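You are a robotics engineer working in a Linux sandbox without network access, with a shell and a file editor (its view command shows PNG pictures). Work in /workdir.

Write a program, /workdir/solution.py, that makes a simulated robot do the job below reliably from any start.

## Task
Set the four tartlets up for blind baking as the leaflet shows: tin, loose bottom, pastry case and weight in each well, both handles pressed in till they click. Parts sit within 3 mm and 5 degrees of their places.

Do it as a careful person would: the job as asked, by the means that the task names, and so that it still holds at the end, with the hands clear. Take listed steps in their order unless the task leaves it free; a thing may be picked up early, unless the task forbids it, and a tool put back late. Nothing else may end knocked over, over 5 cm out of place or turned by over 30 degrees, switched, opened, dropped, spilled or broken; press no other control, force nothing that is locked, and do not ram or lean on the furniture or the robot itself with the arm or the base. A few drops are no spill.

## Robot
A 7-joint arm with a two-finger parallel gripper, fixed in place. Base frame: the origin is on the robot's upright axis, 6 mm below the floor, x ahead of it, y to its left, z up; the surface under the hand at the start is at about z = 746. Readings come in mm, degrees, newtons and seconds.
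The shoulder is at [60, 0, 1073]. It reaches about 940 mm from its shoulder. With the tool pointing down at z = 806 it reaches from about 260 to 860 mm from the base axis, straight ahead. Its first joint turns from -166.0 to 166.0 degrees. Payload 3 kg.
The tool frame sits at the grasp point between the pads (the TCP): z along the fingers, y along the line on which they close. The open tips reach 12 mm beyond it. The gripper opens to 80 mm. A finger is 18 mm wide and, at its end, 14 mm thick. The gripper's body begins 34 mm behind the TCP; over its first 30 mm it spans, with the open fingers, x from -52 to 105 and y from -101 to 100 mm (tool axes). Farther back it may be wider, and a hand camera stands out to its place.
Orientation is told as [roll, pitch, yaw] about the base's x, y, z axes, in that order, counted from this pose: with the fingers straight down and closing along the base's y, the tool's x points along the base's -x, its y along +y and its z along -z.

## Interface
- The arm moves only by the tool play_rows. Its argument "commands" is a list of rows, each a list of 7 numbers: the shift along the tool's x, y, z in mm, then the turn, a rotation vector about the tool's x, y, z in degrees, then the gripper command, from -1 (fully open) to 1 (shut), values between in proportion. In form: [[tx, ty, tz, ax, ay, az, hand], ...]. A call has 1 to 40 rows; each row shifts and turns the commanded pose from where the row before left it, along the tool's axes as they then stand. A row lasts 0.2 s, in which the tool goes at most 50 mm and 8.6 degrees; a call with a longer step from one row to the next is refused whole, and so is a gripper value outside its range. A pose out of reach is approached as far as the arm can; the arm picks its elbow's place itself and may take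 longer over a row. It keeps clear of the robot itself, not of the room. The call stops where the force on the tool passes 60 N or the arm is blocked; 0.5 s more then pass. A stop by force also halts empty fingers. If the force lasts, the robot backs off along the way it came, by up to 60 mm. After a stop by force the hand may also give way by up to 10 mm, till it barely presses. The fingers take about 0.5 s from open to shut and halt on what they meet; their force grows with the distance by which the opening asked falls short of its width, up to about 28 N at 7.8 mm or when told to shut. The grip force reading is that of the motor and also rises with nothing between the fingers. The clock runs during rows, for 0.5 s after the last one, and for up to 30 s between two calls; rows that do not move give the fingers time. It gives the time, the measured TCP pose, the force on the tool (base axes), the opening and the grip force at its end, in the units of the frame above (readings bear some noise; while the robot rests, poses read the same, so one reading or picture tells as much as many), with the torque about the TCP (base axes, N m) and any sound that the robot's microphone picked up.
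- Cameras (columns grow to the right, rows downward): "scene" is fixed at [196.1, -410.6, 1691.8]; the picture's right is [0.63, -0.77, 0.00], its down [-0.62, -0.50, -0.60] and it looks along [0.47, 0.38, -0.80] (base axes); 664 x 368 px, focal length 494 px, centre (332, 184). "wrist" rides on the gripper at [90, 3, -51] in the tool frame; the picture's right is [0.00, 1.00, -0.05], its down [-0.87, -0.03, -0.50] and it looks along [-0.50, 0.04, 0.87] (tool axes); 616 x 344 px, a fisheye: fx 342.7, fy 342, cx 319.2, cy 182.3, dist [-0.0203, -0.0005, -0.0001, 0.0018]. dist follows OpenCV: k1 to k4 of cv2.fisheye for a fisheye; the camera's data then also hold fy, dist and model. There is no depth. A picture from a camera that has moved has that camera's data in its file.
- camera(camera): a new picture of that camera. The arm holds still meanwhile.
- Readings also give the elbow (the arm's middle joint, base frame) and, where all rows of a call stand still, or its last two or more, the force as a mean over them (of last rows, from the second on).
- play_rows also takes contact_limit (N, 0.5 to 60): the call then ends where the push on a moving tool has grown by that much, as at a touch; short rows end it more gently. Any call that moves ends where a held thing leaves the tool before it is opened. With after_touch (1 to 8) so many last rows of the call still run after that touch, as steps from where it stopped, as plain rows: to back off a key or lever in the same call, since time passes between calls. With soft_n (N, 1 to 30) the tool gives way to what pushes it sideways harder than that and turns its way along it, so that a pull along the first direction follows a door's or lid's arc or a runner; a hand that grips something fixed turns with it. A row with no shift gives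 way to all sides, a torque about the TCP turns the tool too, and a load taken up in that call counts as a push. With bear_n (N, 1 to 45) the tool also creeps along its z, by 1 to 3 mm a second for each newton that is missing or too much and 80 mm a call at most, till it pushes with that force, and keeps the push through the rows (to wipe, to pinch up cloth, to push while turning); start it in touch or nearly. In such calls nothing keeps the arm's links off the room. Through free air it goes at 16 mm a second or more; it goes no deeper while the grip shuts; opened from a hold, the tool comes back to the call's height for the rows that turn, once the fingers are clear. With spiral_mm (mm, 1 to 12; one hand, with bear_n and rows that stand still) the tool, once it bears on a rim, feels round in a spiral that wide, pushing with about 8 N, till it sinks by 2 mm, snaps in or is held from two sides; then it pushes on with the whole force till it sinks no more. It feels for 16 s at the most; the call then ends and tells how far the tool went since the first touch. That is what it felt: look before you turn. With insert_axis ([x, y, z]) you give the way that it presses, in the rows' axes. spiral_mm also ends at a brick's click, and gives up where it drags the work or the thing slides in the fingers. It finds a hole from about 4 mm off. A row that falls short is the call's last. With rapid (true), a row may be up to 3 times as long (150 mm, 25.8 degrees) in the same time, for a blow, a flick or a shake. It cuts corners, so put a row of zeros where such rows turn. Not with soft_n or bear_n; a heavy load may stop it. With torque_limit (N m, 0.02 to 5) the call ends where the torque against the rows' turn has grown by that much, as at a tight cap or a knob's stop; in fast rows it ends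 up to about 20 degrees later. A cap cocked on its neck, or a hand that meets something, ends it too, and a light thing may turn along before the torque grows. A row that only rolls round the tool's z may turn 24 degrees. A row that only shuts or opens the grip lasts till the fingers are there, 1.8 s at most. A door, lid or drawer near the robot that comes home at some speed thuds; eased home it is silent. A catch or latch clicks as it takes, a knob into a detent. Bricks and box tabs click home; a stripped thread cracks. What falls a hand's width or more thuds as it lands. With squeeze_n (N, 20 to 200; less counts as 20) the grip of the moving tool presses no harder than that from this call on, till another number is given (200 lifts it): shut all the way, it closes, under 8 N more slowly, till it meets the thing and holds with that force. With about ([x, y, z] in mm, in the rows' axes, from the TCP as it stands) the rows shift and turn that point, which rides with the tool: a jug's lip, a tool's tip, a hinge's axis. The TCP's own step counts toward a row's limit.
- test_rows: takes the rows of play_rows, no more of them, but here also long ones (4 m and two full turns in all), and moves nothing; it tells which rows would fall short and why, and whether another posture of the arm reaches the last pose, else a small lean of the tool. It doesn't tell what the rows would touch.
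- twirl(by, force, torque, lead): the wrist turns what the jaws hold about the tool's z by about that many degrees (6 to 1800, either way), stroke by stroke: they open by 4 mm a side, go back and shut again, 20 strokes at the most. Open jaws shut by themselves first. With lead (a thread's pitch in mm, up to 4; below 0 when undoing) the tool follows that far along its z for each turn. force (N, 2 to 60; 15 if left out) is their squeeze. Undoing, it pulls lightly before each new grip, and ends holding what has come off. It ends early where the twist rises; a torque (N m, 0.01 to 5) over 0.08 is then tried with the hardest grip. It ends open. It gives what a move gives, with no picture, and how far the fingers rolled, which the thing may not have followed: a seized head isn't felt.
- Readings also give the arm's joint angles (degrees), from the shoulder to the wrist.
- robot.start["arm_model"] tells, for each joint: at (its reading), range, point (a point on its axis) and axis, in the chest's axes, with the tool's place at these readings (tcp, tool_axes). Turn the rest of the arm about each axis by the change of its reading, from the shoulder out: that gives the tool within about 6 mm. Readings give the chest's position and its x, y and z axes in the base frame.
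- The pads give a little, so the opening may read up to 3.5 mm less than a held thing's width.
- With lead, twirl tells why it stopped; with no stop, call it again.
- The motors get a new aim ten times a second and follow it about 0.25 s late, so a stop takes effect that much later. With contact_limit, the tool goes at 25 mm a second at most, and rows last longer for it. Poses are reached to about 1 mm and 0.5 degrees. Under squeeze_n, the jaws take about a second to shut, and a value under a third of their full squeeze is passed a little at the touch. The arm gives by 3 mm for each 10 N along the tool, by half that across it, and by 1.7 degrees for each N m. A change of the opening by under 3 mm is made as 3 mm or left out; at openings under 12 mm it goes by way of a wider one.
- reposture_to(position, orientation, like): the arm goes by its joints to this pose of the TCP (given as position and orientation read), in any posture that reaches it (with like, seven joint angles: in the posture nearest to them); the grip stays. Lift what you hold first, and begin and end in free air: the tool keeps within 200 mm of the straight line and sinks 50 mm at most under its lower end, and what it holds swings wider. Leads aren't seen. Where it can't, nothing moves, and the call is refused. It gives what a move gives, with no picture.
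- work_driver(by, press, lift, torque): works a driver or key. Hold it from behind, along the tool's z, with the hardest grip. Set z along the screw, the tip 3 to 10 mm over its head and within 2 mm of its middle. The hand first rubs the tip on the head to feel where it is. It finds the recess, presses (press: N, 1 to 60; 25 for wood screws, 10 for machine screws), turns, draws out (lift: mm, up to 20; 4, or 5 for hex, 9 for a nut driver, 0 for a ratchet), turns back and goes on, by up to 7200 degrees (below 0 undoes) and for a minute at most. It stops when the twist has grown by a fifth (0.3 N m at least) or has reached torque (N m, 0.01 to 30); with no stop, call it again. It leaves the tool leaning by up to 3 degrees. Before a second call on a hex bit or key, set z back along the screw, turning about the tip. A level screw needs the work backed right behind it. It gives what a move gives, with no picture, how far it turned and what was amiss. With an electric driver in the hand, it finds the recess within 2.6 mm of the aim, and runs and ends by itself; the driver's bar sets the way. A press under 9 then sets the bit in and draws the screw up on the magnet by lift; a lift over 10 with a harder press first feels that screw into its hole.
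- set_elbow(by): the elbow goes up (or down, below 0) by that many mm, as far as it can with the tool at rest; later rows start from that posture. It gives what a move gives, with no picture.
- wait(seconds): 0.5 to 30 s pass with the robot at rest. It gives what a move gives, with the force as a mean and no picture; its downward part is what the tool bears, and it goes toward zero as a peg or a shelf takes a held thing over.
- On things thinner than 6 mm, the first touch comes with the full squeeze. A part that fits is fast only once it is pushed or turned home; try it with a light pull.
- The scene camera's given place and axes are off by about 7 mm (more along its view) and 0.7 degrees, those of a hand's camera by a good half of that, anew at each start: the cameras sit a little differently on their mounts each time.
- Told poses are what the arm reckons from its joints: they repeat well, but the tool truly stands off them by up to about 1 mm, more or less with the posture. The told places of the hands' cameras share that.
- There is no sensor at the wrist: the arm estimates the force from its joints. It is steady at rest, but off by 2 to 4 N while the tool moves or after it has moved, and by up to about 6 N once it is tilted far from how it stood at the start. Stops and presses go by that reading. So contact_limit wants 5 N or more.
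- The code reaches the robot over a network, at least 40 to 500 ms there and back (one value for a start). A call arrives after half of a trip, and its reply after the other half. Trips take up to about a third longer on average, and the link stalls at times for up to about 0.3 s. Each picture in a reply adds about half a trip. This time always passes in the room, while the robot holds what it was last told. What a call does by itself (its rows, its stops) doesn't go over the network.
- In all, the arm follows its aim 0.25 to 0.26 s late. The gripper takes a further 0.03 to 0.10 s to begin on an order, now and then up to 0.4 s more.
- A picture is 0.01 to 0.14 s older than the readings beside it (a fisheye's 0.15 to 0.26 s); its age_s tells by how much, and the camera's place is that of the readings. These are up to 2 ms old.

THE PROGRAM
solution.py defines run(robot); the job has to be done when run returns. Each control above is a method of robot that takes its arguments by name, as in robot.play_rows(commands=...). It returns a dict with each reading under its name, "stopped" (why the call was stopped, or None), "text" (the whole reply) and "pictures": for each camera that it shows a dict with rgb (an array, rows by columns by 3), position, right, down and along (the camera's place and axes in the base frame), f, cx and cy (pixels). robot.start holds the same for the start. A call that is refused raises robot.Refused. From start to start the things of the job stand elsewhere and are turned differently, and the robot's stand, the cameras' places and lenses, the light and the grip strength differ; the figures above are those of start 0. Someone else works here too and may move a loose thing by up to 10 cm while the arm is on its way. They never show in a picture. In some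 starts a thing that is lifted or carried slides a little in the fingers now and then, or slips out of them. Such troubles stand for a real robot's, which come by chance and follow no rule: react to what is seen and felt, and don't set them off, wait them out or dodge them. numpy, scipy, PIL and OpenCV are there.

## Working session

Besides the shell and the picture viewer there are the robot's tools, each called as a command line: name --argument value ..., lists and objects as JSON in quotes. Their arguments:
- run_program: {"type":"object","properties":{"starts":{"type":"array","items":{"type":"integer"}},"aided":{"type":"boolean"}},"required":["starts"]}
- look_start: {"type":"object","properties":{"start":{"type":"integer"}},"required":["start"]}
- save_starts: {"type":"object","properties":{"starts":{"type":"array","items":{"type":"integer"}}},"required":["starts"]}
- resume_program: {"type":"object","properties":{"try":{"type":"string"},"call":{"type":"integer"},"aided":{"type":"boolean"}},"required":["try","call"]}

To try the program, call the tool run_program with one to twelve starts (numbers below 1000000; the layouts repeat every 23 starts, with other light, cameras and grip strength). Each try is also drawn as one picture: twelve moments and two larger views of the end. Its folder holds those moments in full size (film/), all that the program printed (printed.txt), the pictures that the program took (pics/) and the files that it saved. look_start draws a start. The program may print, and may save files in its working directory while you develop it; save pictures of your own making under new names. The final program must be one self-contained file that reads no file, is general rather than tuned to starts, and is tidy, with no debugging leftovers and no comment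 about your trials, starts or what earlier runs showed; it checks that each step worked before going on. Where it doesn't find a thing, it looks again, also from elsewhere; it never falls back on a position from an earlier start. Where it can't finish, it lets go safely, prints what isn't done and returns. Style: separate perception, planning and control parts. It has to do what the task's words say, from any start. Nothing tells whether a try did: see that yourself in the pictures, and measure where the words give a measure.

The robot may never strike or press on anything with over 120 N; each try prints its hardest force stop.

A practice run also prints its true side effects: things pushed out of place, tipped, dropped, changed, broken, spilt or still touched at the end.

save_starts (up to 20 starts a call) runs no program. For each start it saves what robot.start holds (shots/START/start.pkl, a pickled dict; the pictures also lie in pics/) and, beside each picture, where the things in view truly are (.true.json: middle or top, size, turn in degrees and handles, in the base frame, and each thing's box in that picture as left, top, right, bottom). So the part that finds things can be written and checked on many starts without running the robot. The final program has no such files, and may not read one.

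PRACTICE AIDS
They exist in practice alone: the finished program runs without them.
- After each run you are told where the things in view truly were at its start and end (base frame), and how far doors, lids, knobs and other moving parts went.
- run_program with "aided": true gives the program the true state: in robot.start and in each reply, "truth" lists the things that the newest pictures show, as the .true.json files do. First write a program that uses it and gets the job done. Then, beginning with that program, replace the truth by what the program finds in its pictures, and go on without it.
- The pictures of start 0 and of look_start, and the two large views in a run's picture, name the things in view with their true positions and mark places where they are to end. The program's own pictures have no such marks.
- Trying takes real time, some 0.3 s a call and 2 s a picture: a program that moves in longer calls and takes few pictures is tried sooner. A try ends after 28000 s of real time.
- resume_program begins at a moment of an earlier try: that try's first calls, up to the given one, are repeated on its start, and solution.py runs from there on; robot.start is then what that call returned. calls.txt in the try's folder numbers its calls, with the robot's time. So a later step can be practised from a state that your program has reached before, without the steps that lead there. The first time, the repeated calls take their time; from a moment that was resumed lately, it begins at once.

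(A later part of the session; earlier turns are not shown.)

run_program --starts '[206,207,208,209,210,211,212,213,214,215,216,217]'

```text
start 206: the program ran to its end; ended at 652 s after 483 calls; force stops 0; side effects: none; picture: runs/028_start206/film.png
truly, at the start (base frame, mm): round tartlet tin middle [750.0, -203.0, 752.0], turned -39.0 degrees; round tin bottom middle [623.0, 240.0, 755.0], turned 58.0 degrees; round pastry case middle [728.0, -411.0, 753.0], turned 64.0 degrees; round pie weight middle [678.0, -379.0, 761.0], turned 17.0 degrees; square tartlet tin middle [846.0, 225.0, 752.0], turned -11.0 degrees; square tin bottom middle [713.0, 235.0, 755.0], turned 71.0 degrees; square pastry case middle [696.0, 172.0, 753.0], turned 71.0 degrees; square pie weight middle [565.0, -332.0, 761.0], turned 122.0 degrees; square tartlet tin middle [820.0, 326.0, 752.0], turned 2.0 degrees; square tin bottom middle [613.0, 161.0, 755.0], turned -98.0 degrees; square pastry case middle [722.0, -320.0, 753.0], turned -52.0 degrees; square pie weight middle [455.0, -223.0, 754.0], turned -80.0 degrees; round tartlet tin middle [782.0, 138.0, 752.0], turned 116.0 degrees; round tin bottom middle [727.0, 316.0, 755.0], turned -105.0 degrees; round pastry case middle [680.0, -203.0, 753.0], turned -173.0 degrees; round pie weight middle [495.0, -155.0, 761.0], turned -116.0 degrees
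truly, at the end (base frame, mm): round tartlet tin middle [654.0, -63.0, 759.0], turned -17.0 degrees; round pastry case middle [740.0, 4.0, 763.0], turned 63.0 degrees; round pie weight middle [742.0, 4.0, 774.0], turned 24.0 degrees; square tartlet tin middle [664.0, 15.0, 759.0], turned 82.0 degrees; square pastry case middle [664.0, 15.0, 763.0], turned 81.0 degrees; square pie weight middle [663.0, 14.0, 774.0], turned 82.0 degrees; square tartlet tin middle [731.0, -74.0, 759.0], turned 173.0 degrees; square pastry case middle [730.0, -75.0, 763.0], turned -9.0 degrees; square pie weight middle [730.0, -74.0, 774.0], turned 172.0 degrees; round tartlet tin middle [741.0, 4.0, 759.0], turned 138.0 degrees; round pastry case middle [653.0, -63.0, 763.0], turned -166.0 degrees; round pie weight middle [653.0, -62.0, 774.0], turned -124.0 degrees; rack handle middle [711.0, 69.0, 778.0], turned 82.0 degrees; rack handle middle [683.0, -129.0, 778.0], turned -98.0 degrees; tartlet rack middle [697.0, -30.0, 752.0], turned -98.0 degrees; tartlet board middle [662.0, -25.0, 743.0], turned -98.0 degrees
Done.

start 207: the program ran to its end; ended at 886 s after 511 calls; force stops 0; side effects: none; picture: runs/028_start207/film.png
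truly, at the start (base frame, mm): round tartlet tin middle [824.0, 219.0, 767.0], turned 5.0 degrees; round tin bottom middle [750.0, 388.0, 770.0], turned -96.0 degrees; round pastry case middle [725.0, -166.0, 768.0], turned 136.0 degrees; round pie weight middle [598.0, -328.0, 776.0], turned 150.0 degrees; square tartlet tin middle [655.0, -147.0, 767.0], turned -141.0 degrees; square tin bottom middle [636.0, 316.0, 770.0], turned -79.0 degrees; square pastry case middle [794.0, 279.0, 768.0], turned -56.0 degrees; square pie weight middle [668.0, -210.0, 776.0], turned 115.0 degrees; square tartlet tin middle [729.0, 223.0, 767.0], turned 33.0 degrees; square tin bottom middle [628.0, 227.0, 770.0], turned -117.0 degrees; square pastry case middle [735.0, -365.0, 768.0], turned 23.0 degrees; square pie weight middle [470.0, -14.0, 764.0], turned 99.0 degrees; round tartlet tin middle [731.0, -275.0, 767.0], turned -135.0 degrees; round tin bottom middle [733.0, 300.0, 770.0], turned -90.0 degrees; round pastry case middle [825.0, 377.0, 768.0], turned -171.0 degrees; round pie weight middle [529.0, 99.0, 776.0], turned 177.0 degrees
truly, at the end (base frame, mm): round tartlet tin middle [753.0, 69.0, 774.0], turned -19.0 degrees; round pastry case middle [663.0, 4.0, 778.0], turned 142.0 degrees; round pie weight middle [753.0, 70.0, 789.0], turned 157.0 degrees; square tartlet tin middle [741.0, -8.0, 774.0], turned -99.0 degrees; square pastry case middle [676.0, 81.0, 778.0], turned -9.0 degrees; square pie weight middle [741.0, -8.0, 789.0], turned 81.0 degrees; square tartlet tin middle [677.0, 81.0, 774.0], turned -9.0 degrees; square pastry case middle [741.0, -8.0, 778.0], turned -9.0 degrees; square pie weight middle [676.0, 81.0, 789.0], turned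 81.0 degrees; round tartlet tin middle [664.0, 4.0, 774.0], turned -129.0 degrees; round pastry case middle [753.0, 70.0, 778.0], turned -132.0 degrees; round pie weight middle [663.0, 4.0, 789.0], turned -176.0 degrees; rack handle middle [693.0, -62.0, 793.0], turned -99.0 degrees; rack handle middle [724.0, 135.0, 793.0], turned 81.0 degrees; tartlet rack middle [708.0, 37.0, 767.0], turned -99.0 degrees; tartlet board middle [674.0, 42.0, 758.0], turned -99.0 degrees
Done.

start 208: the program ran to its end; ended at 839 s after 596 calls; force stops 0; side effects: tt weight4 was dropped, not set down; picture: runs/028_start208/film.png
truly, at the start (base frame, mm): round tartlet tin middle [675.0, 267.0, 764.0], turned -105.0 degrees; round tin bottom middle [694.0, 335.0, 767.0], turned 86.0 degrees; round pastry case middle [768.0, 258.0, 765.0], turned -174.0 degrees; round pie weight middle [596.0, -183.0, 773.0], turned -10.0 degrees; square tartlet tin middle [703.0, -114.0, 764.0], turned 167.0 degrees; square tin bottom middle [679.0, 424.0, 767.0], turned 131.0 degrees; square pastry case middle [822.0, -84.0, 765.0], turned 105.0 degrees; square pie weight middle [740.0, -178.0, 773.0], turned -41.0 degrees; square tartlet tin middle [773.0, 340.0, 764.0], turned 38.0 degrees; square tin bottom middle [601.0, 236.0, 767.0], turned 104.0 degrees; square pastry case middle [810.0, -280.0, 765.0], turned -83.0 degrees; square pie weight middle [602.0, -41.0, 773.0], turned 59.0 degrees; round tartlet tin middle [823.0, -202.0, 764.0], turned 43.0 degrees; round tin bottom middle [599.0, 326.0, 767.0], turned 117.0 degrees; round pastry case middle [752.0, 445.0, 765.0], turned 127.0 degrees; round pie weight middle [744.0, -256.0, 773.0], turned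 -95.0 degrees
truly, at the end (base frame, mm): round tartlet tin middle [761.0, 119.0, 771.0], turned -100.0 degrees; round pastry case middle [761.0, 118.0, 776.0], turned -170.0 degrees; round pie weight middle [688.0, 34.0, 786.0], turned -6.0 degrees; square tartlet tin middle [766.0, 40.0, 771.0], turned -176.0 degrees; square pastry case middle [766.0, 40.0, 775.0], turned 94.0 degrees; square pie weight middle [765.0, 40.0, 786.0], turned 4.0 degrees; square tartlet tin middle [682.0, 113.0, 771.0], turned 95.0 degrees; square pastry case middle [682.0, 113.0, 775.0], turned -86.0 degrees; square pie weight middle [683.0, 113.0, 786.0], turned 94.0 degrees; round tartlet tin middle [688.0, 36.0, 771.0], turned 45.0 degrees; round pastry case middle [688.0, 36.0, 775.0], turned -176.0 degrees; round pie weight middle [721.0, -44.0, 772.0], turned 0.0 degrees; rack handle middle [528.0, 360.0, 763.0], turned 81.0 degrees; rack handle middle [516.0, -131.0, 755.0], turned -176.0 degrees; tartlet rack middle [725.0, 76.0, 764.0], turned -86.0 degrees; tartlet board middle [690.0, 74.0, 755.0], turned -86.0 degrees
Trying again: the round tin isn't where it was.
Trying again: the arm was stopped on its way.
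Trying again: the arm was stopped on its way.
Trying again: there is no room to take the round weight.
Trying again: there is no room to take the round weight.
Trying again: there is no room to take the round weight.
Trying again: there is no room to take the round weight.
Trying again: there is no room to take the round weight.
Trying again: there is no room to take the round weight.
Trying again: there is no room to take the round weight.
Trying again: there is no room to take the round weight.
Trying again: there is no room to take the round weight.
Trying again: there is no room to take the round weight.
Trying again: there is no room to take the round weight.
Trying again: there is no room to take the round weight.
Trying again: there is no room to take the round weight.
Not done: round weight not in place; handle not in place; handle not in place.

start 209: the program ran to its end; ended at 752 s after 523 calls; force stops 0; side effects: none; picture: runs/028_start209/film.png
truly, at the start (base frame, mm): round tartlet tin middle [795.0, -264.0, 766.0], turned -55.0 degrees; round tin bottom middle [594.0, 343.0, 770.0], turned 88.0 degrees; round pastry case middle [806.0, 461.0, 767.0], turned 8.0 degrees; round pie weight middle [735.0, -204.0, 775.0], turned 179.0 degrees; square tartlet tin middle [823.0, 363.0, 766.0], turned -51.0 degrees; square tin bottom middle [687.0, 435.0, 770.0], turned 77.0 degrees; square pastry case middle [824.0, -194.0, 767.0], turned 128.0 degrees; square pie weight middle [703.0, -307.0, 775.0], turned 47.0 degrees; square tartlet tin middle [699.0, 264.0, 766.0], turned -3.0 degrees; square tin bottom middle [688.0, 344.0, 770.0], turned -104.0 degrees; square pastry case middle [767.0, -106.0, 767.0], turned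 -46.0 degrees; square pie weight middle [567.0, -101.0, 775.0], turned 126.0 degrees; round tartlet tin middle [660.0, -76.0, 766.0], turned -141.0 degrees; round tin bottom middle [593.0, 252.0, 770.0], turned -71.0 degrees; round pastry case middle [769.0, 238.0, 767.0], turned 24.0 degrees; round pie weight middle [545.0, -202.0, 775.0], turned 176.0 degrees
truly, at the end (base frame, mm): round tartlet tin middle [740.0, 120.0, 773.0], turned -54.0 degrees; round pastry case middle [663.0, 42.0, 778.0], turned 68.0 degrees; round pie weight middle [661.0, 42.0, 788.0], turned 180.0 degrees; square tartlet tin middle [740.0, 42.0, 773.0], turned -180.0 degrees; square pastry case middle [661.0, 121.0, 778.0], turned 90.0 degrees; square pie weight middle [662.0, 121.0, 788.0], turned 90.0 degrees; square tartlet tin middle [662.0, 122.0, 773.0], turned 0.0 degrees; square pastry case middle [739.0, 43.0, 778.0], turned -89.0 degrees; square pie weight middle [739.0, 43.0, 788.0], turned 90.0 degrees; round tartlet tin middle [662.0, 42.0, 773.0], turned -141.0 degrees; round pastry case middle [739.0, 121.0, 778.0], turned 25.0 degrees; round pie weight middle [740.0, 122.0, 788.0], turned 176.0 degrees; rack handle middle [701.0, -18.0, 792.0], turned -90.0 degrees; rack handle middle [700.0, 182.0, 792.0], turned 90.0 degrees; tartlet rack middle [700.0, 82.0, 766.0], turned -90.0 degrees; tartlet board middle [665.0, 82.0, 757.0], turned -90.0 degrees
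Trying again: the square tin isn't where it was.
Done.

start 210: the program ran to its end; ended at 774 s after 598 calls; force stops 0; side effects: none; picture: runs/028_start210/film.png
truly, at the start (base frame, mm): round tartlet tin middle [615.0, 294.0, 770.0], turned 9.0 degrees; round tin bottom middle [627.0, 388.0, 773.0], turned 113.0 degrees; round pastry case middle [817.0, -18.0, 770.0], turned 119.0 degrees; round pie weight middle [695.0, -147.0, 778.0], turned -112.0 degrees; square tartlet tin middle [735.0, 407.0, 770.0], turned 45.0 degrees; square tin bottom middle [602.0, 469.0, 773.0], turned -81.0 degrees; square pastry case middle [721.0, 317.0, 770.0], turned 48.0 degrees; square pie weight middle [727.0, -241.0, 778.0], turned -100.0 degrees; square tartlet tin middle [739.0, 539.0, 766.0], turned 140.0 degrees; square tin bottom middle [535.0, 371.0, 773.0], turned 78.0 degrees; square pastry case middle [880.0, -229.0, 770.0], turned -167.0 degrees; square pie weight middle [564.0, -144.0, 778.0], turned 26.0 degrees; round tartlet tin middle [855.0, -156.0, 770.0], turned 99.0 degrees; round tin bottom middle [555.0, 273.0, 773.0], turned 103.0 degrees; round pastry case middle [732.0, -23.0, 770.0], turned 106.0 degrees; round pie weight middle [519.0, 103.0, 778.0], turned 19.0 degrees
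truly, at the end (base frame, mm): round tartlet tin middle [724.0, 178.0, 777.0], turned 6.0 degrees; round pastry case middle [724.0, 176.0, 781.0], turned 113.0 degrees; round pie weight middle [724.0, 177.0, 791.0], turned -115.0 degrees; square tartlet tin middle [648.0, 160.0, 777.0], turned 12.0 degrees; square pastry case middle [647.0, 160.0, 781.0], turned 12.0 degrees; square pie weight middle [648.0, 161.0, 791.0], turned -78.0 degrees; square tartlet tin middle [740.0, 101.0, 777.0], turned 11.0 degrees; square pastry case middle [739.0, 100.0, 781.0], turned 102.0 degrees; square pie weight middle [740.0, 101.0, 791.0], turned 13.0 degrees; round tartlet tin middle [664.0, 84.0, 777.0], turned 66.0 degrees; round pastry case middle [663.0, 85.0, 781.0], turned 103.0 degrees; round pie weight middle [663.0, 84.0, 791.0], turned 16.0 degrees; rack handle middle [714.0, 33.0, 795.0], turned -78.0 degrees; rack handle middle [674.0, 229.0, 795.0], turned 102.0 degrees; tartlet rack middle [694.0, 131.0, 770.0], turned -78.0 degrees; tartlet board middle [659.0, 124.0, 760.0], turned -78.0 degrees
Trying again: the square case slipped out.
Trying again: the square case slipped out.
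Trying again: there is no room to put the handle down.
Done.

start 211: the program ran to its end; ended at 750 s after 548 calls; force stops 0; side effects: none; picture: runs/028_start211/film.png
truly, at the start (base frame, mm): round tartlet tin middle [625.0, -500.0, 762.0], turned 170.0 degrees; round tin bottom middle [595.0, 52.0, 765.0], turned 107.0 degrees; round pastry case middle [788.0, 124.0, 763.0], turned -92.0 degrees; round pie weight middle [697.0, -502.0, 770.0], turned -17.0 degrees; square tartlet tin middle [768.0, -316.0, 762.0], turned -6.0 degrees; square tin bottom middle [685.0, 232.0, 765.0], turned 63.0 degrees; square pastry case middle [762.0, 45.0, 763.0], turned -158.0 degrees; square pie weight middle [661.0, -395.0, 770.0], turned -36.0 degrees; square tartlet tin middle [833.0, 281.0, 757.0], turned 52.0 degrees; square tin bottom middle [688.0, 132.0, 765.0], turned 81.0 degrees; square pastry case middle [675.0, 36.0, 763.0], turned -89.0 degrees; square pie weight middle [527.0, -66.0, 770.0], turned 74.0 degrees; round tartlet tin middle [817.0, -440.0, 762.0], turned -104.0 degrees; round tin bottom middle [591.0, 133.0, 765.0], turned 103.0 degrees; round pastry case middle [693.0, -287.0, 763.0], turned -162.0 degrees; round pie weight middle [484.0, -293.0, 764.0], turned 57.0 degrees
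truly, at the end (base frame, mm): round tartlet tin middle [739.0, -85.0, 769.0], turned 169.0 degrees; round pastry case middle [738.0, -87.0, 773.0], turned -92.0 degrees; round pie weight middle [739.0, -87.0, 784.0], turned -48.0 degrees; square tartlet tin middle [738.0, -164.0, 769.0], turned -1.0 degrees; square pastry case middle [738.0, -166.0, 773.0], turned 179.0 degrees; square pie weight middle [737.0, -165.0, 784.0], turned -1.0 degrees; square tartlet tin middle [661.0, -85.0, 769.0], turned 89.0 degrees; square pastry case middle [660.0, -86.0, 773.0], turned -91.0 degrees; square pie weight middle [662.0, -85.0, 784.0], turned 89.0 degrees; round tartlet tin middle [660.0, -164.0, 769.0], turned 46.0 degrees; round pastry case middle [659.0, -164.0, 773.0], turned -163.0 degrees; round pie weight middle [659.0, -163.0, 784.0], turned -6.0 degrees; rack handle middle [701.0, -25.0, 787.0], turned 89.0 degrees; rack handle middle [698.0, -225.0, 787.0], turned -91.0 degrees; tartlet board middle [664.0, -125.0, 752.0], turned -91.0 degrees; tartlet rack middle [699.0, -125.0, 762.0], turned -91.0 degrees
Done.

start 212: the program ran to its end; ended at 723 s after 527 calls; force stops 0; side effects: none; picture: runs/028_start212/film.png
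truly, at the start (base frame, mm): round tartlet tin middle [777.0, -91.0, 756.0], turned 23.0 degrees; round tin bottom middle [525.0, 432.0, 759.0], turned -115.0 degrees; round pastry case middle [797.0, 30.0, 757.0], turned -81.0 degrees; round pie weight middle [643.0, -104.0, 764.0], turned 61.0 degrees; square tartlet tin middle [645.0, 83.0, 756.0], turned 79.0 degrees; square tin bottom middle [595.0, 536.0, 759.0], turned -50.0 degrees; square pastry case middle [679.0, 627.0, 757.0], turned 90.0 degrees; square pie weight middle [650.0, -9.0, 764.0], turned 66.0 degrees; square tartlet tin middle [699.0, 471.0, 756.0], turned -9.0 degrees; square tin bottom middle [589.0, 623.0, 759.0], turned 99.0 degrees; square pastry case middle [764.0, 119.0, 757.0], turned 48.0 degrees; square pie weight middle [476.0, 278.0, 764.0], turned 36.0 degrees; round tartlet tin middle [593.0, 451.0, 756.0], turned 27.0 degrees; round tin bottom middle [511.0, 522.0, 759.0], turned -111.0 degrees; round pastry case middle [688.0, 553.0, 757.0], turned -41.0 degrees; round pie weight middle [486.0, 189.0, 764.0], turned 140.0 degrees
truly, at the end (base frame, mm): round tartlet tin middle [617.0, 231.0, 763.0], turned 16.0 degrees; round pastry case middle [617.0, 231.0, 767.0], turned -73.0 degrees; round pie weight middle [685.0, 318.0, 778.0], turned 68.0 degrees; square tartlet tin middle [695.0, 242.0, 763.0], turned 98.0 degrees; square pastry case middle [606.0, 307.0, 767.0], turned -172.0 degrees; square pie weight middle [695.0, 241.0, 778.0], turned 97.0 degrees; square tartlet tin middle [607.0, 307.0, 763.0], turned 98.0 degrees; square pastry case middle [695.0, 241.0, 767.0], turned 98.0 degrees; square pie weight middle [607.0, 307.0, 778.0], turned 7.0 degrees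; round tartlet tin middle [685.0, 319.0, 763.0], turned 35.0 degrees; round pastry case middle [686.0, 319.0, 767.0], turned -94.0 degrees; round pie weight middle [618.0, 231.0, 778.0], turned 147.0 degrees; rack handle middle [638.0, 374.0, 781.0], turned 98.0 degrees; rack handle middle [664.0, 176.0, 781.0], turned -82.0 degrees; tartlet rack middle [651.0, 275.0, 756.0], turned -82.0 degrees; tartlet board middle [616.0, 270.0, 746.0], turned -82.0 degrees
Trying again: there is no room to put the handle down.
Done.

start 213: the program ran to its end; ended at 731 s after 488 calls; force stops 0; side effects: none; picture: runs/028_start213/film.png
truly, at the start (base frame, mm): round tartlet tin middle [765.0, 241.0, 757.0], turned 86.0 degrees; round tin bottom middle [674.0, 312.0, 760.0], turned 86.0 degrees; round pastry case middle [659.0, 238.0, 758.0], turned -1.0 degrees; round pie weight middle [636.0, -310.0, 766.0], turned -153.0 degrees; square tartlet tin middle [774.0, -109.0, 757.0], turned -95.0 degrees; square tin bottom middle [672.0, 406.0, 760.0], turned -85.0 degrees; square pastry case middle [765.0, -213.0, 758.0], turned -90.0 degrees; square pie weight middle [633.0, -210.0, 766.0], turned -73.0 degrees; square tartlet tin middle [765.0, 431.0, 757.0], turned 129.0 degrees; square tin bottom middle [575.0, 310.0, 760.0], turned 109.0 degrees; square pastry case middle [748.0, 326.0, 758.0], turned -9.0 degrees; square pie weight middle [522.0, -241.0, 766.0], turned -34.0 degrees; round tartlet tin middle [813.0, -332.0, 757.0], turned 92.0 degrees; round tin bottom middle [579.0, 215.0, 760.0], turned 72.0 degrees; round pastry case middle [672.0, -123.0, 758.0], turned -90.0 degrees; round pie weight middle [499.0, -171.0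, 766.0], turned 16.0 degrees
truly, at the end (base frame, mm): round tartlet tin middle [728.0, 87.0, 764.0], turned 71.0 degrees; round pastry case middle [728.0, 88.0, 768.0], turned 0.0 degrees; round pie weight middle [729.0, 88.0, 779.0], turned -152.0 degrees; square tartlet tin middle [729.0, 10.0, 764.0], turned -90.0 degrees; square pastry case middle [728.0, 10.0, 768.0], turned -91.0 degrees; square pie weight middle [728.0, 10.0, 779.0], turned -89.0 degrees; square tartlet tin middle [651.0, 87.0, 764.0], turned -180.0 degrees; square pastry case middle [649.0, 88.0, 768.0], turned 0.0 degrees; square pie weight middle [651.0, 88.0, 779.0], turned 0.0 degrees; round tartlet tin middle [650.0, 10.0, 764.0], turned -148.0 degrees; round pastry case middle [650.0, 9.0, 768.0], turned -89.0 degrees; round pie weight middle [649.0, 10.0, 779.0], turned 16.0 degrees; rack handle middle [689.0, -51.0, 783.0], turned -90.0 degrees; rack handle middle [688.0, 149.0, 783.0], turned 90.0 degrees; tartlet rack middle [689.0, 49.0, 757.0], turned -90.0 degrees; tartlet board middle [654.0, 49.0, 748.0], turned -90.0 degrees
Done.

start 214: the program ran to its end; ended at 702 s after 496 calls; force stops 0; side effects: none; picture: runs/028_start214/film.png
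truly, at the start (base frame, mm): round tartlet tin middle [786.0, 115.0, 767.0], turned -26.0 degrees; round tin bottom middle [706.0, 226.0, 770.0], turned 95.0 degrees; round pastry case middle [672.0, 127.0, 768.0], turned 48.0 degrees; round pie weight middle [607.0, -260.0, 776.0], turned -138.0 degrees; square tartlet tin middle [767.0, -403.0, 767.0], turned 132.0 degrees; square tin bottom middle [711.0, 321.0, 770.0], turned 94.0 degrees; square pastry case middle [714.0, -294.0, 768.0], turned -103.0 degrees; square pie weight middle [664.0, -411.0, 776.0], turned -83.0 degrees; square tartlet tin middle [837.0, 362.0, 763.0], turned 27.0 degrees; square tin bottom middle [604.0, 150.0, 770.0], turned -105.0 degrees; square pastry case middle [807.0, 216.0, 768.0], turned -25.0 degrees; square pie weight middle [556.0, -44.0, 776.0], turned 8.0 degrees; round tartlet tin middle [752.0, -202.0, 767.0], turned -105.0 degrees; round tin bottom middle [605.0, 240.0, 770.0], turned -97.0 degrees; round pastry case middle [656.0, -216.0, 768.0], turned 156.0 degrees; round pie weight middle [471.0, -8.0, 764.0], turned -118.0 degrees
truly, at the end (base frame, mm): round tartlet tin middle [732.0, -1.0, 774.0], turned -48.0 degrees; round pastry case middle [732.0, -2.0, 778.0], turned 42.0 degrees; round pie weight middle [731.0, -1.0, 789.0], turned -144.0 degrees; square tartlet tin middle [722.0, -79.0, 774.0], turned 173.0 degrees; square pastry case middle [723.0, -79.0, 778.0], turned -97.0 degrees; square pie weight middle [722.0, -80.0, 789.0], turned -96.0 degrees; square tartlet tin middle [654.0, 8.0, 774.0], turned 83.0 degrees; square pastry case middle [654.0, 8.0, 778.0], turned -7.0 degrees; square pie weight middle [654.0, 7.0, 789.0], turned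 -7.0 degrees; round tartlet tin middle [645.0, -71.0, 774.0], turned -142.0 degrees; round pastry case middle [645.0, -71.0, 778.0], turned 150.0 degrees; round pie weight middle [645.0, -70.0, 789.0], turned -124.0 degrees; rack handle middle [700.0, 64.0, 793.0], turned 83.0 degrees; rack handle middle [677.0, -135.0, 793.0], turned -97.0 degrees; tartlet rack middle [688.0, -36.0, 767.0], turned -97.0 degrees; tartlet board middle [653.0, -32.0, 758.0], turned -97.0 degrees
Trying again: there is no room to put the handle down.
Done.

start 215: the program ran to its end; ended at 731 s after 528 calls; force stops 0; side effects: none; picture: runs/028_start215/film.png
truly, at the start (base frame, mm): round tartlet tin middle [788.0, 107.0, 753.0], turned -51.0 degrees; round tin bottom middle [702.0, 137.0, 756.0], turned -104.0 degrees; round pastry case middle [689.0, 47.0, 754.0], turned -95.0 degrees; round pie weight middle [538.0, -434.0, 762.0], turned 8.0 degrees; square tartlet tin middle [722.0, -328.0, 753.0], turned 169.0 degrees; square tin bottom middle [712.0, 219.0, 756.0], turned 104.0 degrees; square pastry case middle [768.0, 19.0, 754.0], turned 125.0 degrees; square pie weight middle [597.0, -351.0, 762.0], turned -136.0 degrees; square tartlet tin middle [820.0, 251.0, 753.0], turned 174.0 degrees; square tin bottom middle [591.0, 60.0, 756.0], turned -102.0 degrees; square pastry case middle [652.0, -295.0, 754.0], turned -31.0 degrees; square pie weight middle [508.0, 35.0, 762.0], turned -69.0 degrees; round tartlet tin middle [730.0, -416.0, 753.0], turned -143.0 degrees; round tin bottom middle [609.0, 148.0, 756.0], turned -91.0 degrees; round pastry case middle [674.0, -508.0, 754.0], turned 68.0 degrees; round pie weight middle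 [416.0, -377.0, 750.0], turned -162.0 degrees
truly, at the end (base frame, mm): round tartlet tin middle [723.0, -95.0, 760.0], turned -104.0 degrees; round pastry case middle [723.0, -96.0, 764.0], turned -88.0 degrees; round pie weight middle [634.0, -161.0, 775.0], turned 15.0 degrees; square tartlet tin middle [712.0, -172.0, 760.0], turned 172.0 degrees; square pastry case middle [645.0, -84.0, 764.0], turned 172.0 degrees; square pie weight middle [711.0, -173.0, 775.0], turned -99.0 degrees; square tartlet tin middle [645.0, -85.0, 760.0], turned -8.0 degrees; square pastry case middle [712.0, -172.0, 764.0], turned -8.0 degrees; square pie weight middle [644.0, -85.0, 775.0], turned -98.0 degrees; round tartlet tin middle [635.0, -162.0, 760.0], turned -154.0 degrees; round pastry case middle [634.0, -162.0, 764.0], turned 59.0 degrees; round pie weight middle [722.0, -95.0, 775.0], turned -156.0 degrees; rack handle middle [693.0, -29.0, 779.0], turned -98.0 degrees; rack handle middle [664.0, -227.0, 779.0], turned -98.0 degrees; tartlet rack middle [678.0, -128.0, 753.0], turned -98.0 degrees; tartlet board middle [644.0, -123.0, 744.0], turned -98.0 degrees
Done.

start 216: the program ran to its end; ended at 714 s after 525 calls; force stops 0; side effects: none; picture: runs/028_start216/film.png
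truly, at the start (base frame, mm): round tartlet tin middle [773.0, 33.0, 769.0], turned -152.0 degrees; round tin bottom middle [695.0, 145.0, 772.0], turned 85.0 degrees; round pastry case middle [770.0, -476.0, 770.0], turned -139.0 degrees; round pie weight middle [670.0, -477.0, 778.0], turned -92.0 degrees; square tartlet tin middle [751.0, -302.0, 769.0], turned 5.0 degrees; square tin bottom middle [711.0, 239.0, 772.0], turned 85.0 degrees; square pastry case middle [762.0, 137.0, 770.0], turned 68.0 degrees; square pie weight middle [573.0, -490.0, 778.0], turned 138.0 degrees; square tartlet tin middle [722.0, -381.0, 769.0], turned -117.0 degrees; square tin bottom middle [604.0, 154.0, 772.0], turned 82.0 degrees; square pastry case middle [688.0, 74.0, 770.0], turned -104.0 degrees; square pie weight middle [584.0, -407.0, 778.0], turned 49.0 degrees; round tartlet tin middle [792.0, 248.0, 769.0], turned 7.0 degrees; round tin bottom middle [593.0, 65.0, 772.0], turned 93.0 degrees; round pastry case middle [664.0, -269.0, 770.0], turned -125.0 degrees; round pie weight middle [461.0, -521.0, 766.0], turned -33.0 degrees
truly, at the end (base frame, mm): round tartlet tin middle [731.0, -80.0, 776.0], turned -127.0 degrees; round pastry case middle [646.0, -151.0, 780.0], turned -39.0 degrees; round pie weight middle [647.0, -150.0, 791.0], turned -97.0 degrees; square tartlet tin middle [724.0, -157.0, 776.0], turned -6.0 degrees; square pastry case middle [724.0, -158.0, 780.0], turned 84.0 degrees; square pie weight middle [654.0, -72.0, 791.0], turned 174.0 degrees; square tartlet tin middle [655.0, -72.0, 776.0], turned -96.0 degrees; square pastry case middle [653.0, -72.0, 780.0], turned -96.0 degrees; square pie weight middle [724.0, -158.0, 791.0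], turned 84.0 degrees; round tartlet tin middle [647.0, -150.0, 776.0], turned 0.0 degrees; round pastry case middle [732.0, -79.0, 780.0], turned -115.0 degrees; round pie weight middle [732.0, -81.0, 791.0], turned -39.0 degrees; rack handle middle [679.0, -214.0, 795.0], turned -96.0 degrees; rack handle middle [699.0, -15.0, 795.0], turned 84.0 degrees; tartlet rack middle [689.0, -115.0, 769.0], turned -96.0 degrees; tartlet board middle [654.0, -111.0, 760.0], turned -96.0 degrees
Trying again: the round case slipped out.
Done.

start 217: the program ran to its end; ended at 877 s after 580 calls; force stops 0; side effects: none; picture: runs/028_start217/film.png
truly, at the start (base frame, mm): round tartlet tin middle [870.0, 289.0, 763.0], turned 88.0 degrees; round tin bottom middle [742.0, 271.0, 766.0], turned 105.0 degrees; round pastry case middle [771.0, -253.0, 763.0], turned 117.0 degrees; round pie weight middle [737.0, -428.0, 771.0], turned 142.0 degrees; square tartlet tin middle [856.0, 134.0, 763.0], turned 112.0 degrees; square tin bottom middle [736.0, 180.0, 766.0], turned -113.0 degrees; square pastry case middle [708.0, 119.0, 763.0], turned -9.0 degrees; square pie weight middle [689.0, -355.0, 771.0], turned -51.0 degrees; square tartlet tin middle [641.0, -242.0, 763.0], turned 155.0 degrees; square tin bottom middle [640.0, 186.0, 766.0], turned -116.0 degrees; square pastry case middle [787.0, -476.0, 763.0], turned -9.0 degrees; square pie weight middle [491.0, -119.0, 759.0], turned 99.0 degrees; round tartlet tin middle [777.0, -339.0, 763.0], turned 166.0 degrees; round tin bottom middle [634.0, 100.0, 766.0], turned -102.0 degrees; round pastry case middle [822.0, 69.0, 763.0], turned 62.0 degrees; round pie weight middle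 [576.0, -2.0, 771.0], turned 153.0 degrees
truly, at the end (base frame, mm): round tartlet tin middle [761.0, -49.0, 770.0], turned 6.0 degrees; round pastry case middle [674.0, -118.0, 774.0], turned 111.0 degrees; round pie weight middle [760.0, -50.0, 784.0], turned 120.0 degrees; square tartlet tin middle [683.0, -42.0, 770.0], turned -7.0 degrees; square pastry case middle [683.0, -40.0, 774.0], turned -7.0 degrees; square pie weight middle [752.0, -128.0, 784.0], turned -7.0 degrees; square tartlet tin middle [752.0, -127.0, 770.0], turned 174.0 degrees; square pastry case middle [751.0, -128.0, 774.0], turned -97.0 degrees; square pie weight middle [684.0, -41.0, 784.0], turned 83.0 degrees; round tartlet tin middle [674.0, -118.0, 770.0], turned 144.0 degrees; round pastry case middle [761.0, -50.0, 774.0], turned 68.0 degrees; round pie weight middle [674.0, -118.0, 784.0], turned 147.0 degrees; rack handle middle [706.0, -184.0, 788.0], turned -97.0 degrees; rack handle middle [730.0, 15.0, 788.0], turned 83.0 degrees; tartlet rack middle [718.0, -84.0, 763.0], turned -97.0 degrees; tartlet board middle [683.0, -80.0, 753.0], turned -97.0 degrees
Trying again: the arm was stopped on its way.
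Trying again: the round case isn't where it was.
Done.
```

View /workdir/runs/028_start208/film.png

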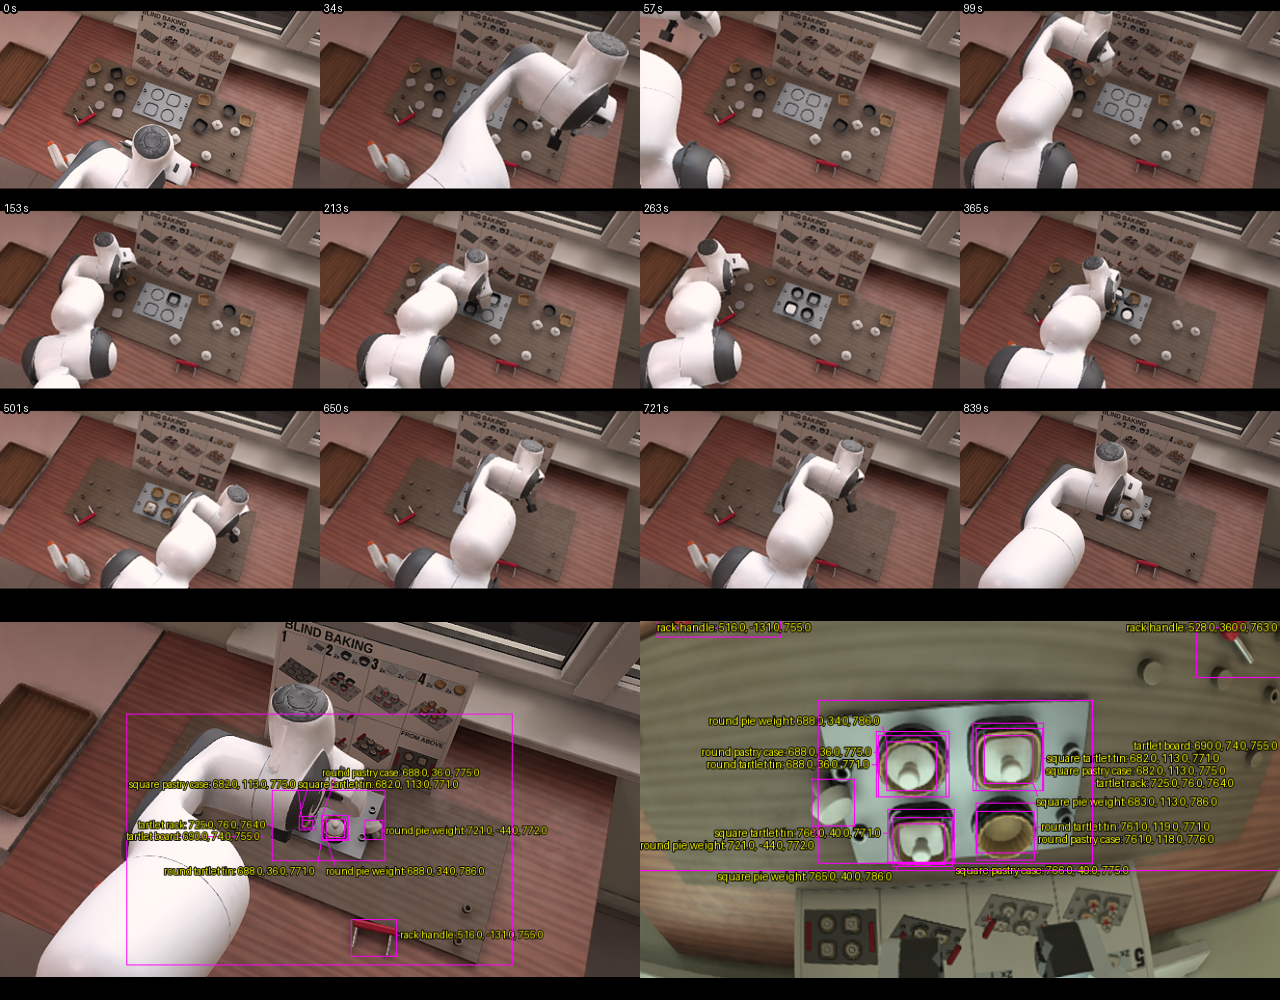

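```bash
cd /workdir; ls runs/028_start208; ls runs/028_start208/pics | wc -l; head -5 runs/028_start208/calls.txt; cat src/i_plan.py
```

```text
calls.txt
film
film.png
pics
printed.txt
solution.py
300
1 1.2 s play_rows
2 4.0 s play_rows
3 5.1 s wait
4 5.2 s camera
5 7.6 s play_rows


class Grip(NamedTuple):
    """A way to hold a part: the tool's pose in the part's frame, and the part's width there."""
    pose: np.ndarray
    width: float
    cost: float


class Plan(NamedTuple):
    """How to take a part: the grip, the hand's opening and the tool's pose. The cost includes putting it down."""
    cost: float
    grip: Grip
    opening: float
    pick: np.ndarray


@functools.cache
def grips_for(kind, final):
    """The ways to hold a part, the best first. For its final move a handle is held by a leg, to be stood up."""
    def grip(point, axes, depth, cost):
        """The pads meet the part at a point, so deep beyond the TCP."""
        pose = pose_of(point - depth * axes[:, 2], axes)
        x, y, z = apply(inverse(pose), kind.shape.cloud).T
        return Grip(pose, 2 * np.abs(y[(np.abs(x) < 8) & (np.abs(y) < 40) & (z < 12)]).max(), cost)

    if kind.family == "handle":
        flat = np.array([Z, -X, -Y]).T
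        grips = [grip([leg, 0, 27], turn(tilt * X) @ flat, 7.5, abs(tilt - 25) / 5 + 3 * (not final))
                 for leg in LEG_SPACING for tilt in (20, 25)]
        if not final:
            grips += [grip([leg, 0, 25], turn(tilt * X) @ flat @ turn(spin * Z), 7.5, 4)
                      for leg in LEG_SPACING for tilt in (0, 20, 35, -20, -35, -50) for spin in (0, 180)]
            grips += [grip([slide, 0, 49], turn(pitch * Z) @ flat @ turn(spin * Z), 6, (abs(slide) + abs(pitch)) / 10)
                      for slide in (0, -15, 15) for pitch in (0, -20, 20, -40, 40) for spin in (-90, 90)]
    else:
        height, depth = {"tin": (18.2, 4), "bottom": (0.75, 8), "case": (19.7, 6.5), "weight": (30, 2)}[kind.family]
        pitches = range(-50, 51, 10) if final else [*range(-90, 91, 10), -155, -130, 130, 155]
        skews, rolls = {0: 0}, (0,) if final else (0, -10, 10)
        if kind.period and kind.family == "weight":
            skews = dict.fromkeys(range(0, 90, 15), 0)
        elif kind.period and not final:
            skews = {0: 0, 45: 4, -10: 3, 10: 3, -22: 7, 22: 7, -35: 6, 35: 6}
        grips = [grip(height * Z, turn(skew * Z) @ turn(roll * X) @ turn(pitch * Y) @ FINGERS_DOWN, depth,
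                      cost + abs(pitch / 10) ** 1.3 + abs(roll) / 2)
                 for pitch in pitches for roll in rolls for skew, cost in skews.items()]
    return sorted(grips, key=lambda grip: grip.cost)


def release_opening(width):
    return width + (5 if width > 30 else 9)


class Planner:
    """Chooses grips, places to put things down and places to look from. Goals are given as (pose, cost)."""

    HOVER = 45.0

    def __init__(self, room):
        self.room = room

    @staticmethod
    def above(tool, height):
        """The tool drawn back upwards, square to the line on which the fingers close."""
        return shifted(tool, height * unit(Z - tool[2, 1] * tool[:3, 1]))

    def posture_cost(self, tool):
        """How awkward a pose is for the arm, whatever stands round it."""
        lean = angle_between(tool[:3, 2], -Z)
        return BLOCKED if lean > 75 else (lean / 50) ** 2 + 4 * tool[2, 1] ** 2 + self.room.arm_model.posture(tool)[1] / 2

    def stance_cost(self, tool, opening, limit=BLOCKED):
        """The cost of coming down to a pose."""
        cost = 0.0
        for height, share in ((0, 1), (12, 0.3), (self.HOVER, 0.3)):
            if cost < limit:
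                step = self.room.cost(self.above(tool, height), opening)
                cost += step if step >= BLOCKED else share * step
        return cost

    def least_rise(self, tool, openings, rises, room):
        """The first of some heights over a pose at which the fingers have room to open and close, or None."""
        boxes = np.vstack([finger_boxes(opening) for opening in openings])
        return next((rise for rise in rises if min(self.room.tip_room(self.above(tool, rise), boxes)) > room), None)

    def picks(self, part, grip, start, failed, limit):
        """The ways to take a part with a grip, as (cost, opening, the tool's pose). Failed poses are avoided."""
        for lowest in (part.pose @ symmetry @ grip.pose for symmetry in part.kind.turns(15)):
            base = grip.cost + gap_between(start, lowest)[1] / 400 + self.posture_cost(lowest)
            base += 8 * sum(max(gap_between(lowest, pose)) < 12 for pose in failed)
            for spare, cost in ((15, base), (8, base + 1.5), (4.5, base + 5)):
                opening = min(80.0, grip.width + spare)
                rise = self.least_rise(lowest, (opening, grip.width), (0, 1, 2.5, 4), 0.6) if cost < limit else None
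                if rise is not None:
                    tool = self.above(lowest, rise)
                    cost += 1.5 * rise + self.stance_cost(tool, opening, limit - cost)
                    if cost < limit:
                        limit = min(limit, cost + 1)
                        yield cost, opening, tool

    def places(self, kind, grip, goals, limit=BLOCKED):
        """The ways to let a part go as low over a goal as the fingers have room, as (cost, goal, the tool's pose)."""
        opening, drops = release_opening(grip.width), np.arange(1.0, 30 if kind.family == "bottom" else 9, 1.5)
        for goal, cost in sorted(goals, key=lambda goal: goal[1]):
            lowest = goal @ grip.pose
            cost += self.posture_cost(lowest) if cost < limit else 0
            if cost < limit and (drop := self.least_rise(lowest, (opening, grip.width - 3), drops, 1.2)):
                tool = self.above(lowest, drop)
                cost += self.stance_cost(tool, opening, limit - cost)
                if cost < limit:
                    limit = min(limit, cost + 1)
                    yield cost, goal, tool

    def plan(self, part, goals, final, start, failed=()):
        """The cheapest way to bring a part to one of the goals, or None. A later grip has to be clearly better."""
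        best, limit, least_goal = None, BLOCKED, min((cost for _, cost in goals), default=BLOCKED)
        for grip in grips_for(part.kind, final):
            if grip.cost + least_goal + 2 > limit:
                break
            picks = list(self.picks(part, grip, start, failed, limit - least_goal - 2))
            places = self.places(part.kind, grip, goals, limit - min((pick[0] for pick in picks), default=BLOCKED))
            for (place_cost, _, place), (pick_cost, opening, pick) in itertools.product(places, picks):
                cost = pick_cost + place_cost + gap_between(pick, place)[1] / 200
                if cost < limit:
                    best, limit = Plan(cost, grip, opening, pick), cost
        return best

    def parking_goals(self, kind, pedestals):
        """Where to put a part so that it is easily taken again: on one of the pedestals, or on a free patch of board."""
        def crowding(point):
            return -min(level_distance(self.room.low, point).min(), 70) + level_distance(point, tray.pose[:3, 3]) / 12

        tray = self.room.tray
        if kind.family == "bottom":
            return [(pose_of(top, turn(spin * Z)), 0) for top in pedestals for spin in range(0, 360, 30)]
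        point = min(apply(tray.board, [(-137, y, 0) for y in range(-280, 281, 20)]), key=crowding)
        if kind.family == "handle":
            ways = [(turn(spin * Z) @ turn((90 + tilt) * X), tilt / 4) for spin in range(0, 360, 30) for tilt in (0, 25)]
        else:
            spins = [turn(spin * Z) for spin in range(0, 360, 45)]
            tilts = [0 * X] + [tilt * spin @ X for spin in spins for tilt in (15, 30, 45, 90)]
            ways = [(spin @ turn(tilt), np.linalg.norm(tilt) / 4) for spin in spins for tilt in tilts]
        return [(tray.resting_pose(kind.shape, tray.board[:3, :3] @ axes, point), cost) for axes, cost in ways]

    def hook(self, part):
        """A pose in which the shut fingertips dip in just behind the near rim of a tin or case; or None."""
        inward, tools = self.room.arm_model.inward(part.middle), []
        point = apply(part.pose, (part.kind.shape.cloud[:, 2].max() - 5) * Z) + 19 * inward
        for lean, skew in itertools.product((35, 42, 48), (0, -15, 15)):
            axes = turn((heading(inward) + skew) * Z) @ turn(lean * Y) @ FINGERS_DOWN
            tools.append(pose_of(point - axes @ [-9, 0, 12], axes))
        cost, tool = min(((self.stance_cost(shifted(tool, 6 * inward), 0), tool) for tool in tools), key=lambda way: way[0])
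        return tool if cost < BLOCKED else None

    def viewpoint(self, camera, target, offset, start, opening, twists):
        """A pose at which the camera sees a target from about an offset (in the board's axes); or None."""
        axes, inward, options = self.room.tray.board[:3, :3], self.room.arm_model.inward(target), []
        for twist, back, up in itertools.product(twists, (0, -60, 50, 100, 180, 260), (0, 80, 200)):
            tool = aimed(camera, target + axes @ offset + back * inward + up * Z, target, heading(axes[:, 0]) + twist)
            cost = (abs(back) + up) / 40 + gap_between(start, tool)[1] / 100 + self.posture_cost(tool)
            options.append((cost + self.room.cost(tool, opening, ample=30), tool))
        cost, tool = min(options, key=lambda option: option[0])
        return tool if cost < 40 else None


def aimed(camera, eye, target, twist=0):
    """The tool's pose that puts the camera (its pose in the tool's frame) at eye, with a target clear of the fingers."""
    axes = turn(twist * Z) @ FINGERS_DOWN
    axes = turn(swing(axes @ camera[:3, :3] @ [0, -0.08, 1], np.subtract(target, eye))) @ axes
    return pose_of(eye - axes @ camera[:3, 3], axes)
```

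```bash
cd /workdir && ls runs/028_start208/pics | grep png | tail -62 | tr '\n' ' '; cat dev/mont.py; cat runs/028_start208/pics/$(ls runs/028_start208/pics | grep json | tail -3 | head -1); grep -n camera runs/028_start208/calls.txt | tail -70 | head -30 | tr '\n' ';'
```

```text
447_wrist.png 453_wrist.png 456_wrist.png 466_wrist.png 470_wrist.png 473_wrist.png 476_wrist.png 479_wrist.png 482_wrist.png 486_wrist.png 489_wrist.png 492_wrist.png 495_wrist.png 498_wrist.png 501_wrist.png 505_wrist.png 508_wrist.png 511_wrist.png 514_wrist.png 517_wrist.png 520_wrist.png 524_wrist.png 527_wrist.png 530_wrist.png 533_wrist.png 536_wrist.png 539_wrist.png 542_wrist.png 545_wrist.png 548_wrist.png 552_wrist.png 555_wrist.png 558_wrist.png 561_wrist.png 564_wrist.png 567_wrist.png 570_wrist.png 574_wrist.png 577_wrist.png 580_wrist.png 583_wrist.png 586_wrist.png 589_wrist.png 592_wrist.png 595_wrist.png 599_wrist.png 602_wrist.png 605_wrist.png 608_wrist.png 611_wrist.png 614_wrist.png 617_wrist.png 620_wrist.png 623_wrist.png 626_wrist.png 630_wrist.png 633_wrist.png 636_wrist.png 639_wrist.png 642_wrist.png 645_wrist.png 648_wrist.png import sys,glob
from PIL import Image, ImageDraw
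def mont(files,out,cols=2,scale=1.5):
    ims=[Image.open(f).convert('RGB') if isinstance(f,str) else Image.fromarray(f) for f in files]
    w=int(max(i.width for i in ims)*scale);h=int(max(i.height for i in ims)*scale)
    W=Image.new('RGB',(w*cols,h*((len(ims)+cols-1)//cols)))
    for k,i in enumerate(ims):
        j=i.resize((int(i.width*scale),int(i.height*scale)),Image.LANCZOS)
        if isinstance(files[k],str): ImageDraw.Draw(j).text((2,2),files[k].split('/')[-1],fill=(0,255,0))
        W.paste(j,((k%cols)*w,(k//cols)*h))
    W.save(out)
if __name__=='__main__':
    mont(sys.argv[4:],sys.argv[1],int(sys.argv[2]),float(sys.argv[3]))
{"position": [707.9, -123.2, 946.5], "right": [-0.7532, 0.6175, 0.2269], "down": [0.6486, 0.6396, 0.4126], "along": [0.1096, 0.4579, -0.8823], "f": 344.4, "cx": 315.3, "cy": 167.9, "fy": 343.7, "dist": [-0.0163, 0.0098, -0.0007, 0.0017], "model": "fisheye", "age_s": 0.191}359:359 471.2 s camera;363:363 475.9 s camera;370:370 485.8 s camera;376:376 492.9 s camera;379:379 497.0 s camera;386:386 506.5 s camera;392:392 513.1 s camera;395:395 517.6 s camera;402:402 528.2 s camera;408:408 535.3 s camera;411:411 539.7 s camera;421:421 553.2 s camera;424:424 557.7 s camera;427:427 561.4 s camera;430:430 566.6 s camera;433:433 570.1 s camera;436:436 573.8 s camera;439:439 586.0 s camera;442:442 589.6 s camera;445:445 593.3 s camera;448:448 602.2 s camera;451:451 605.8 s camera;454:454 609.5 s camera;457:457 618.7 s camera;460:460 622.2 s camera;463:463 625.9 s camera;466:466 630.9 s camera;469:469 634.5 s camera;472:472 638.2 s camera;475:475 650.3 s camera;
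```

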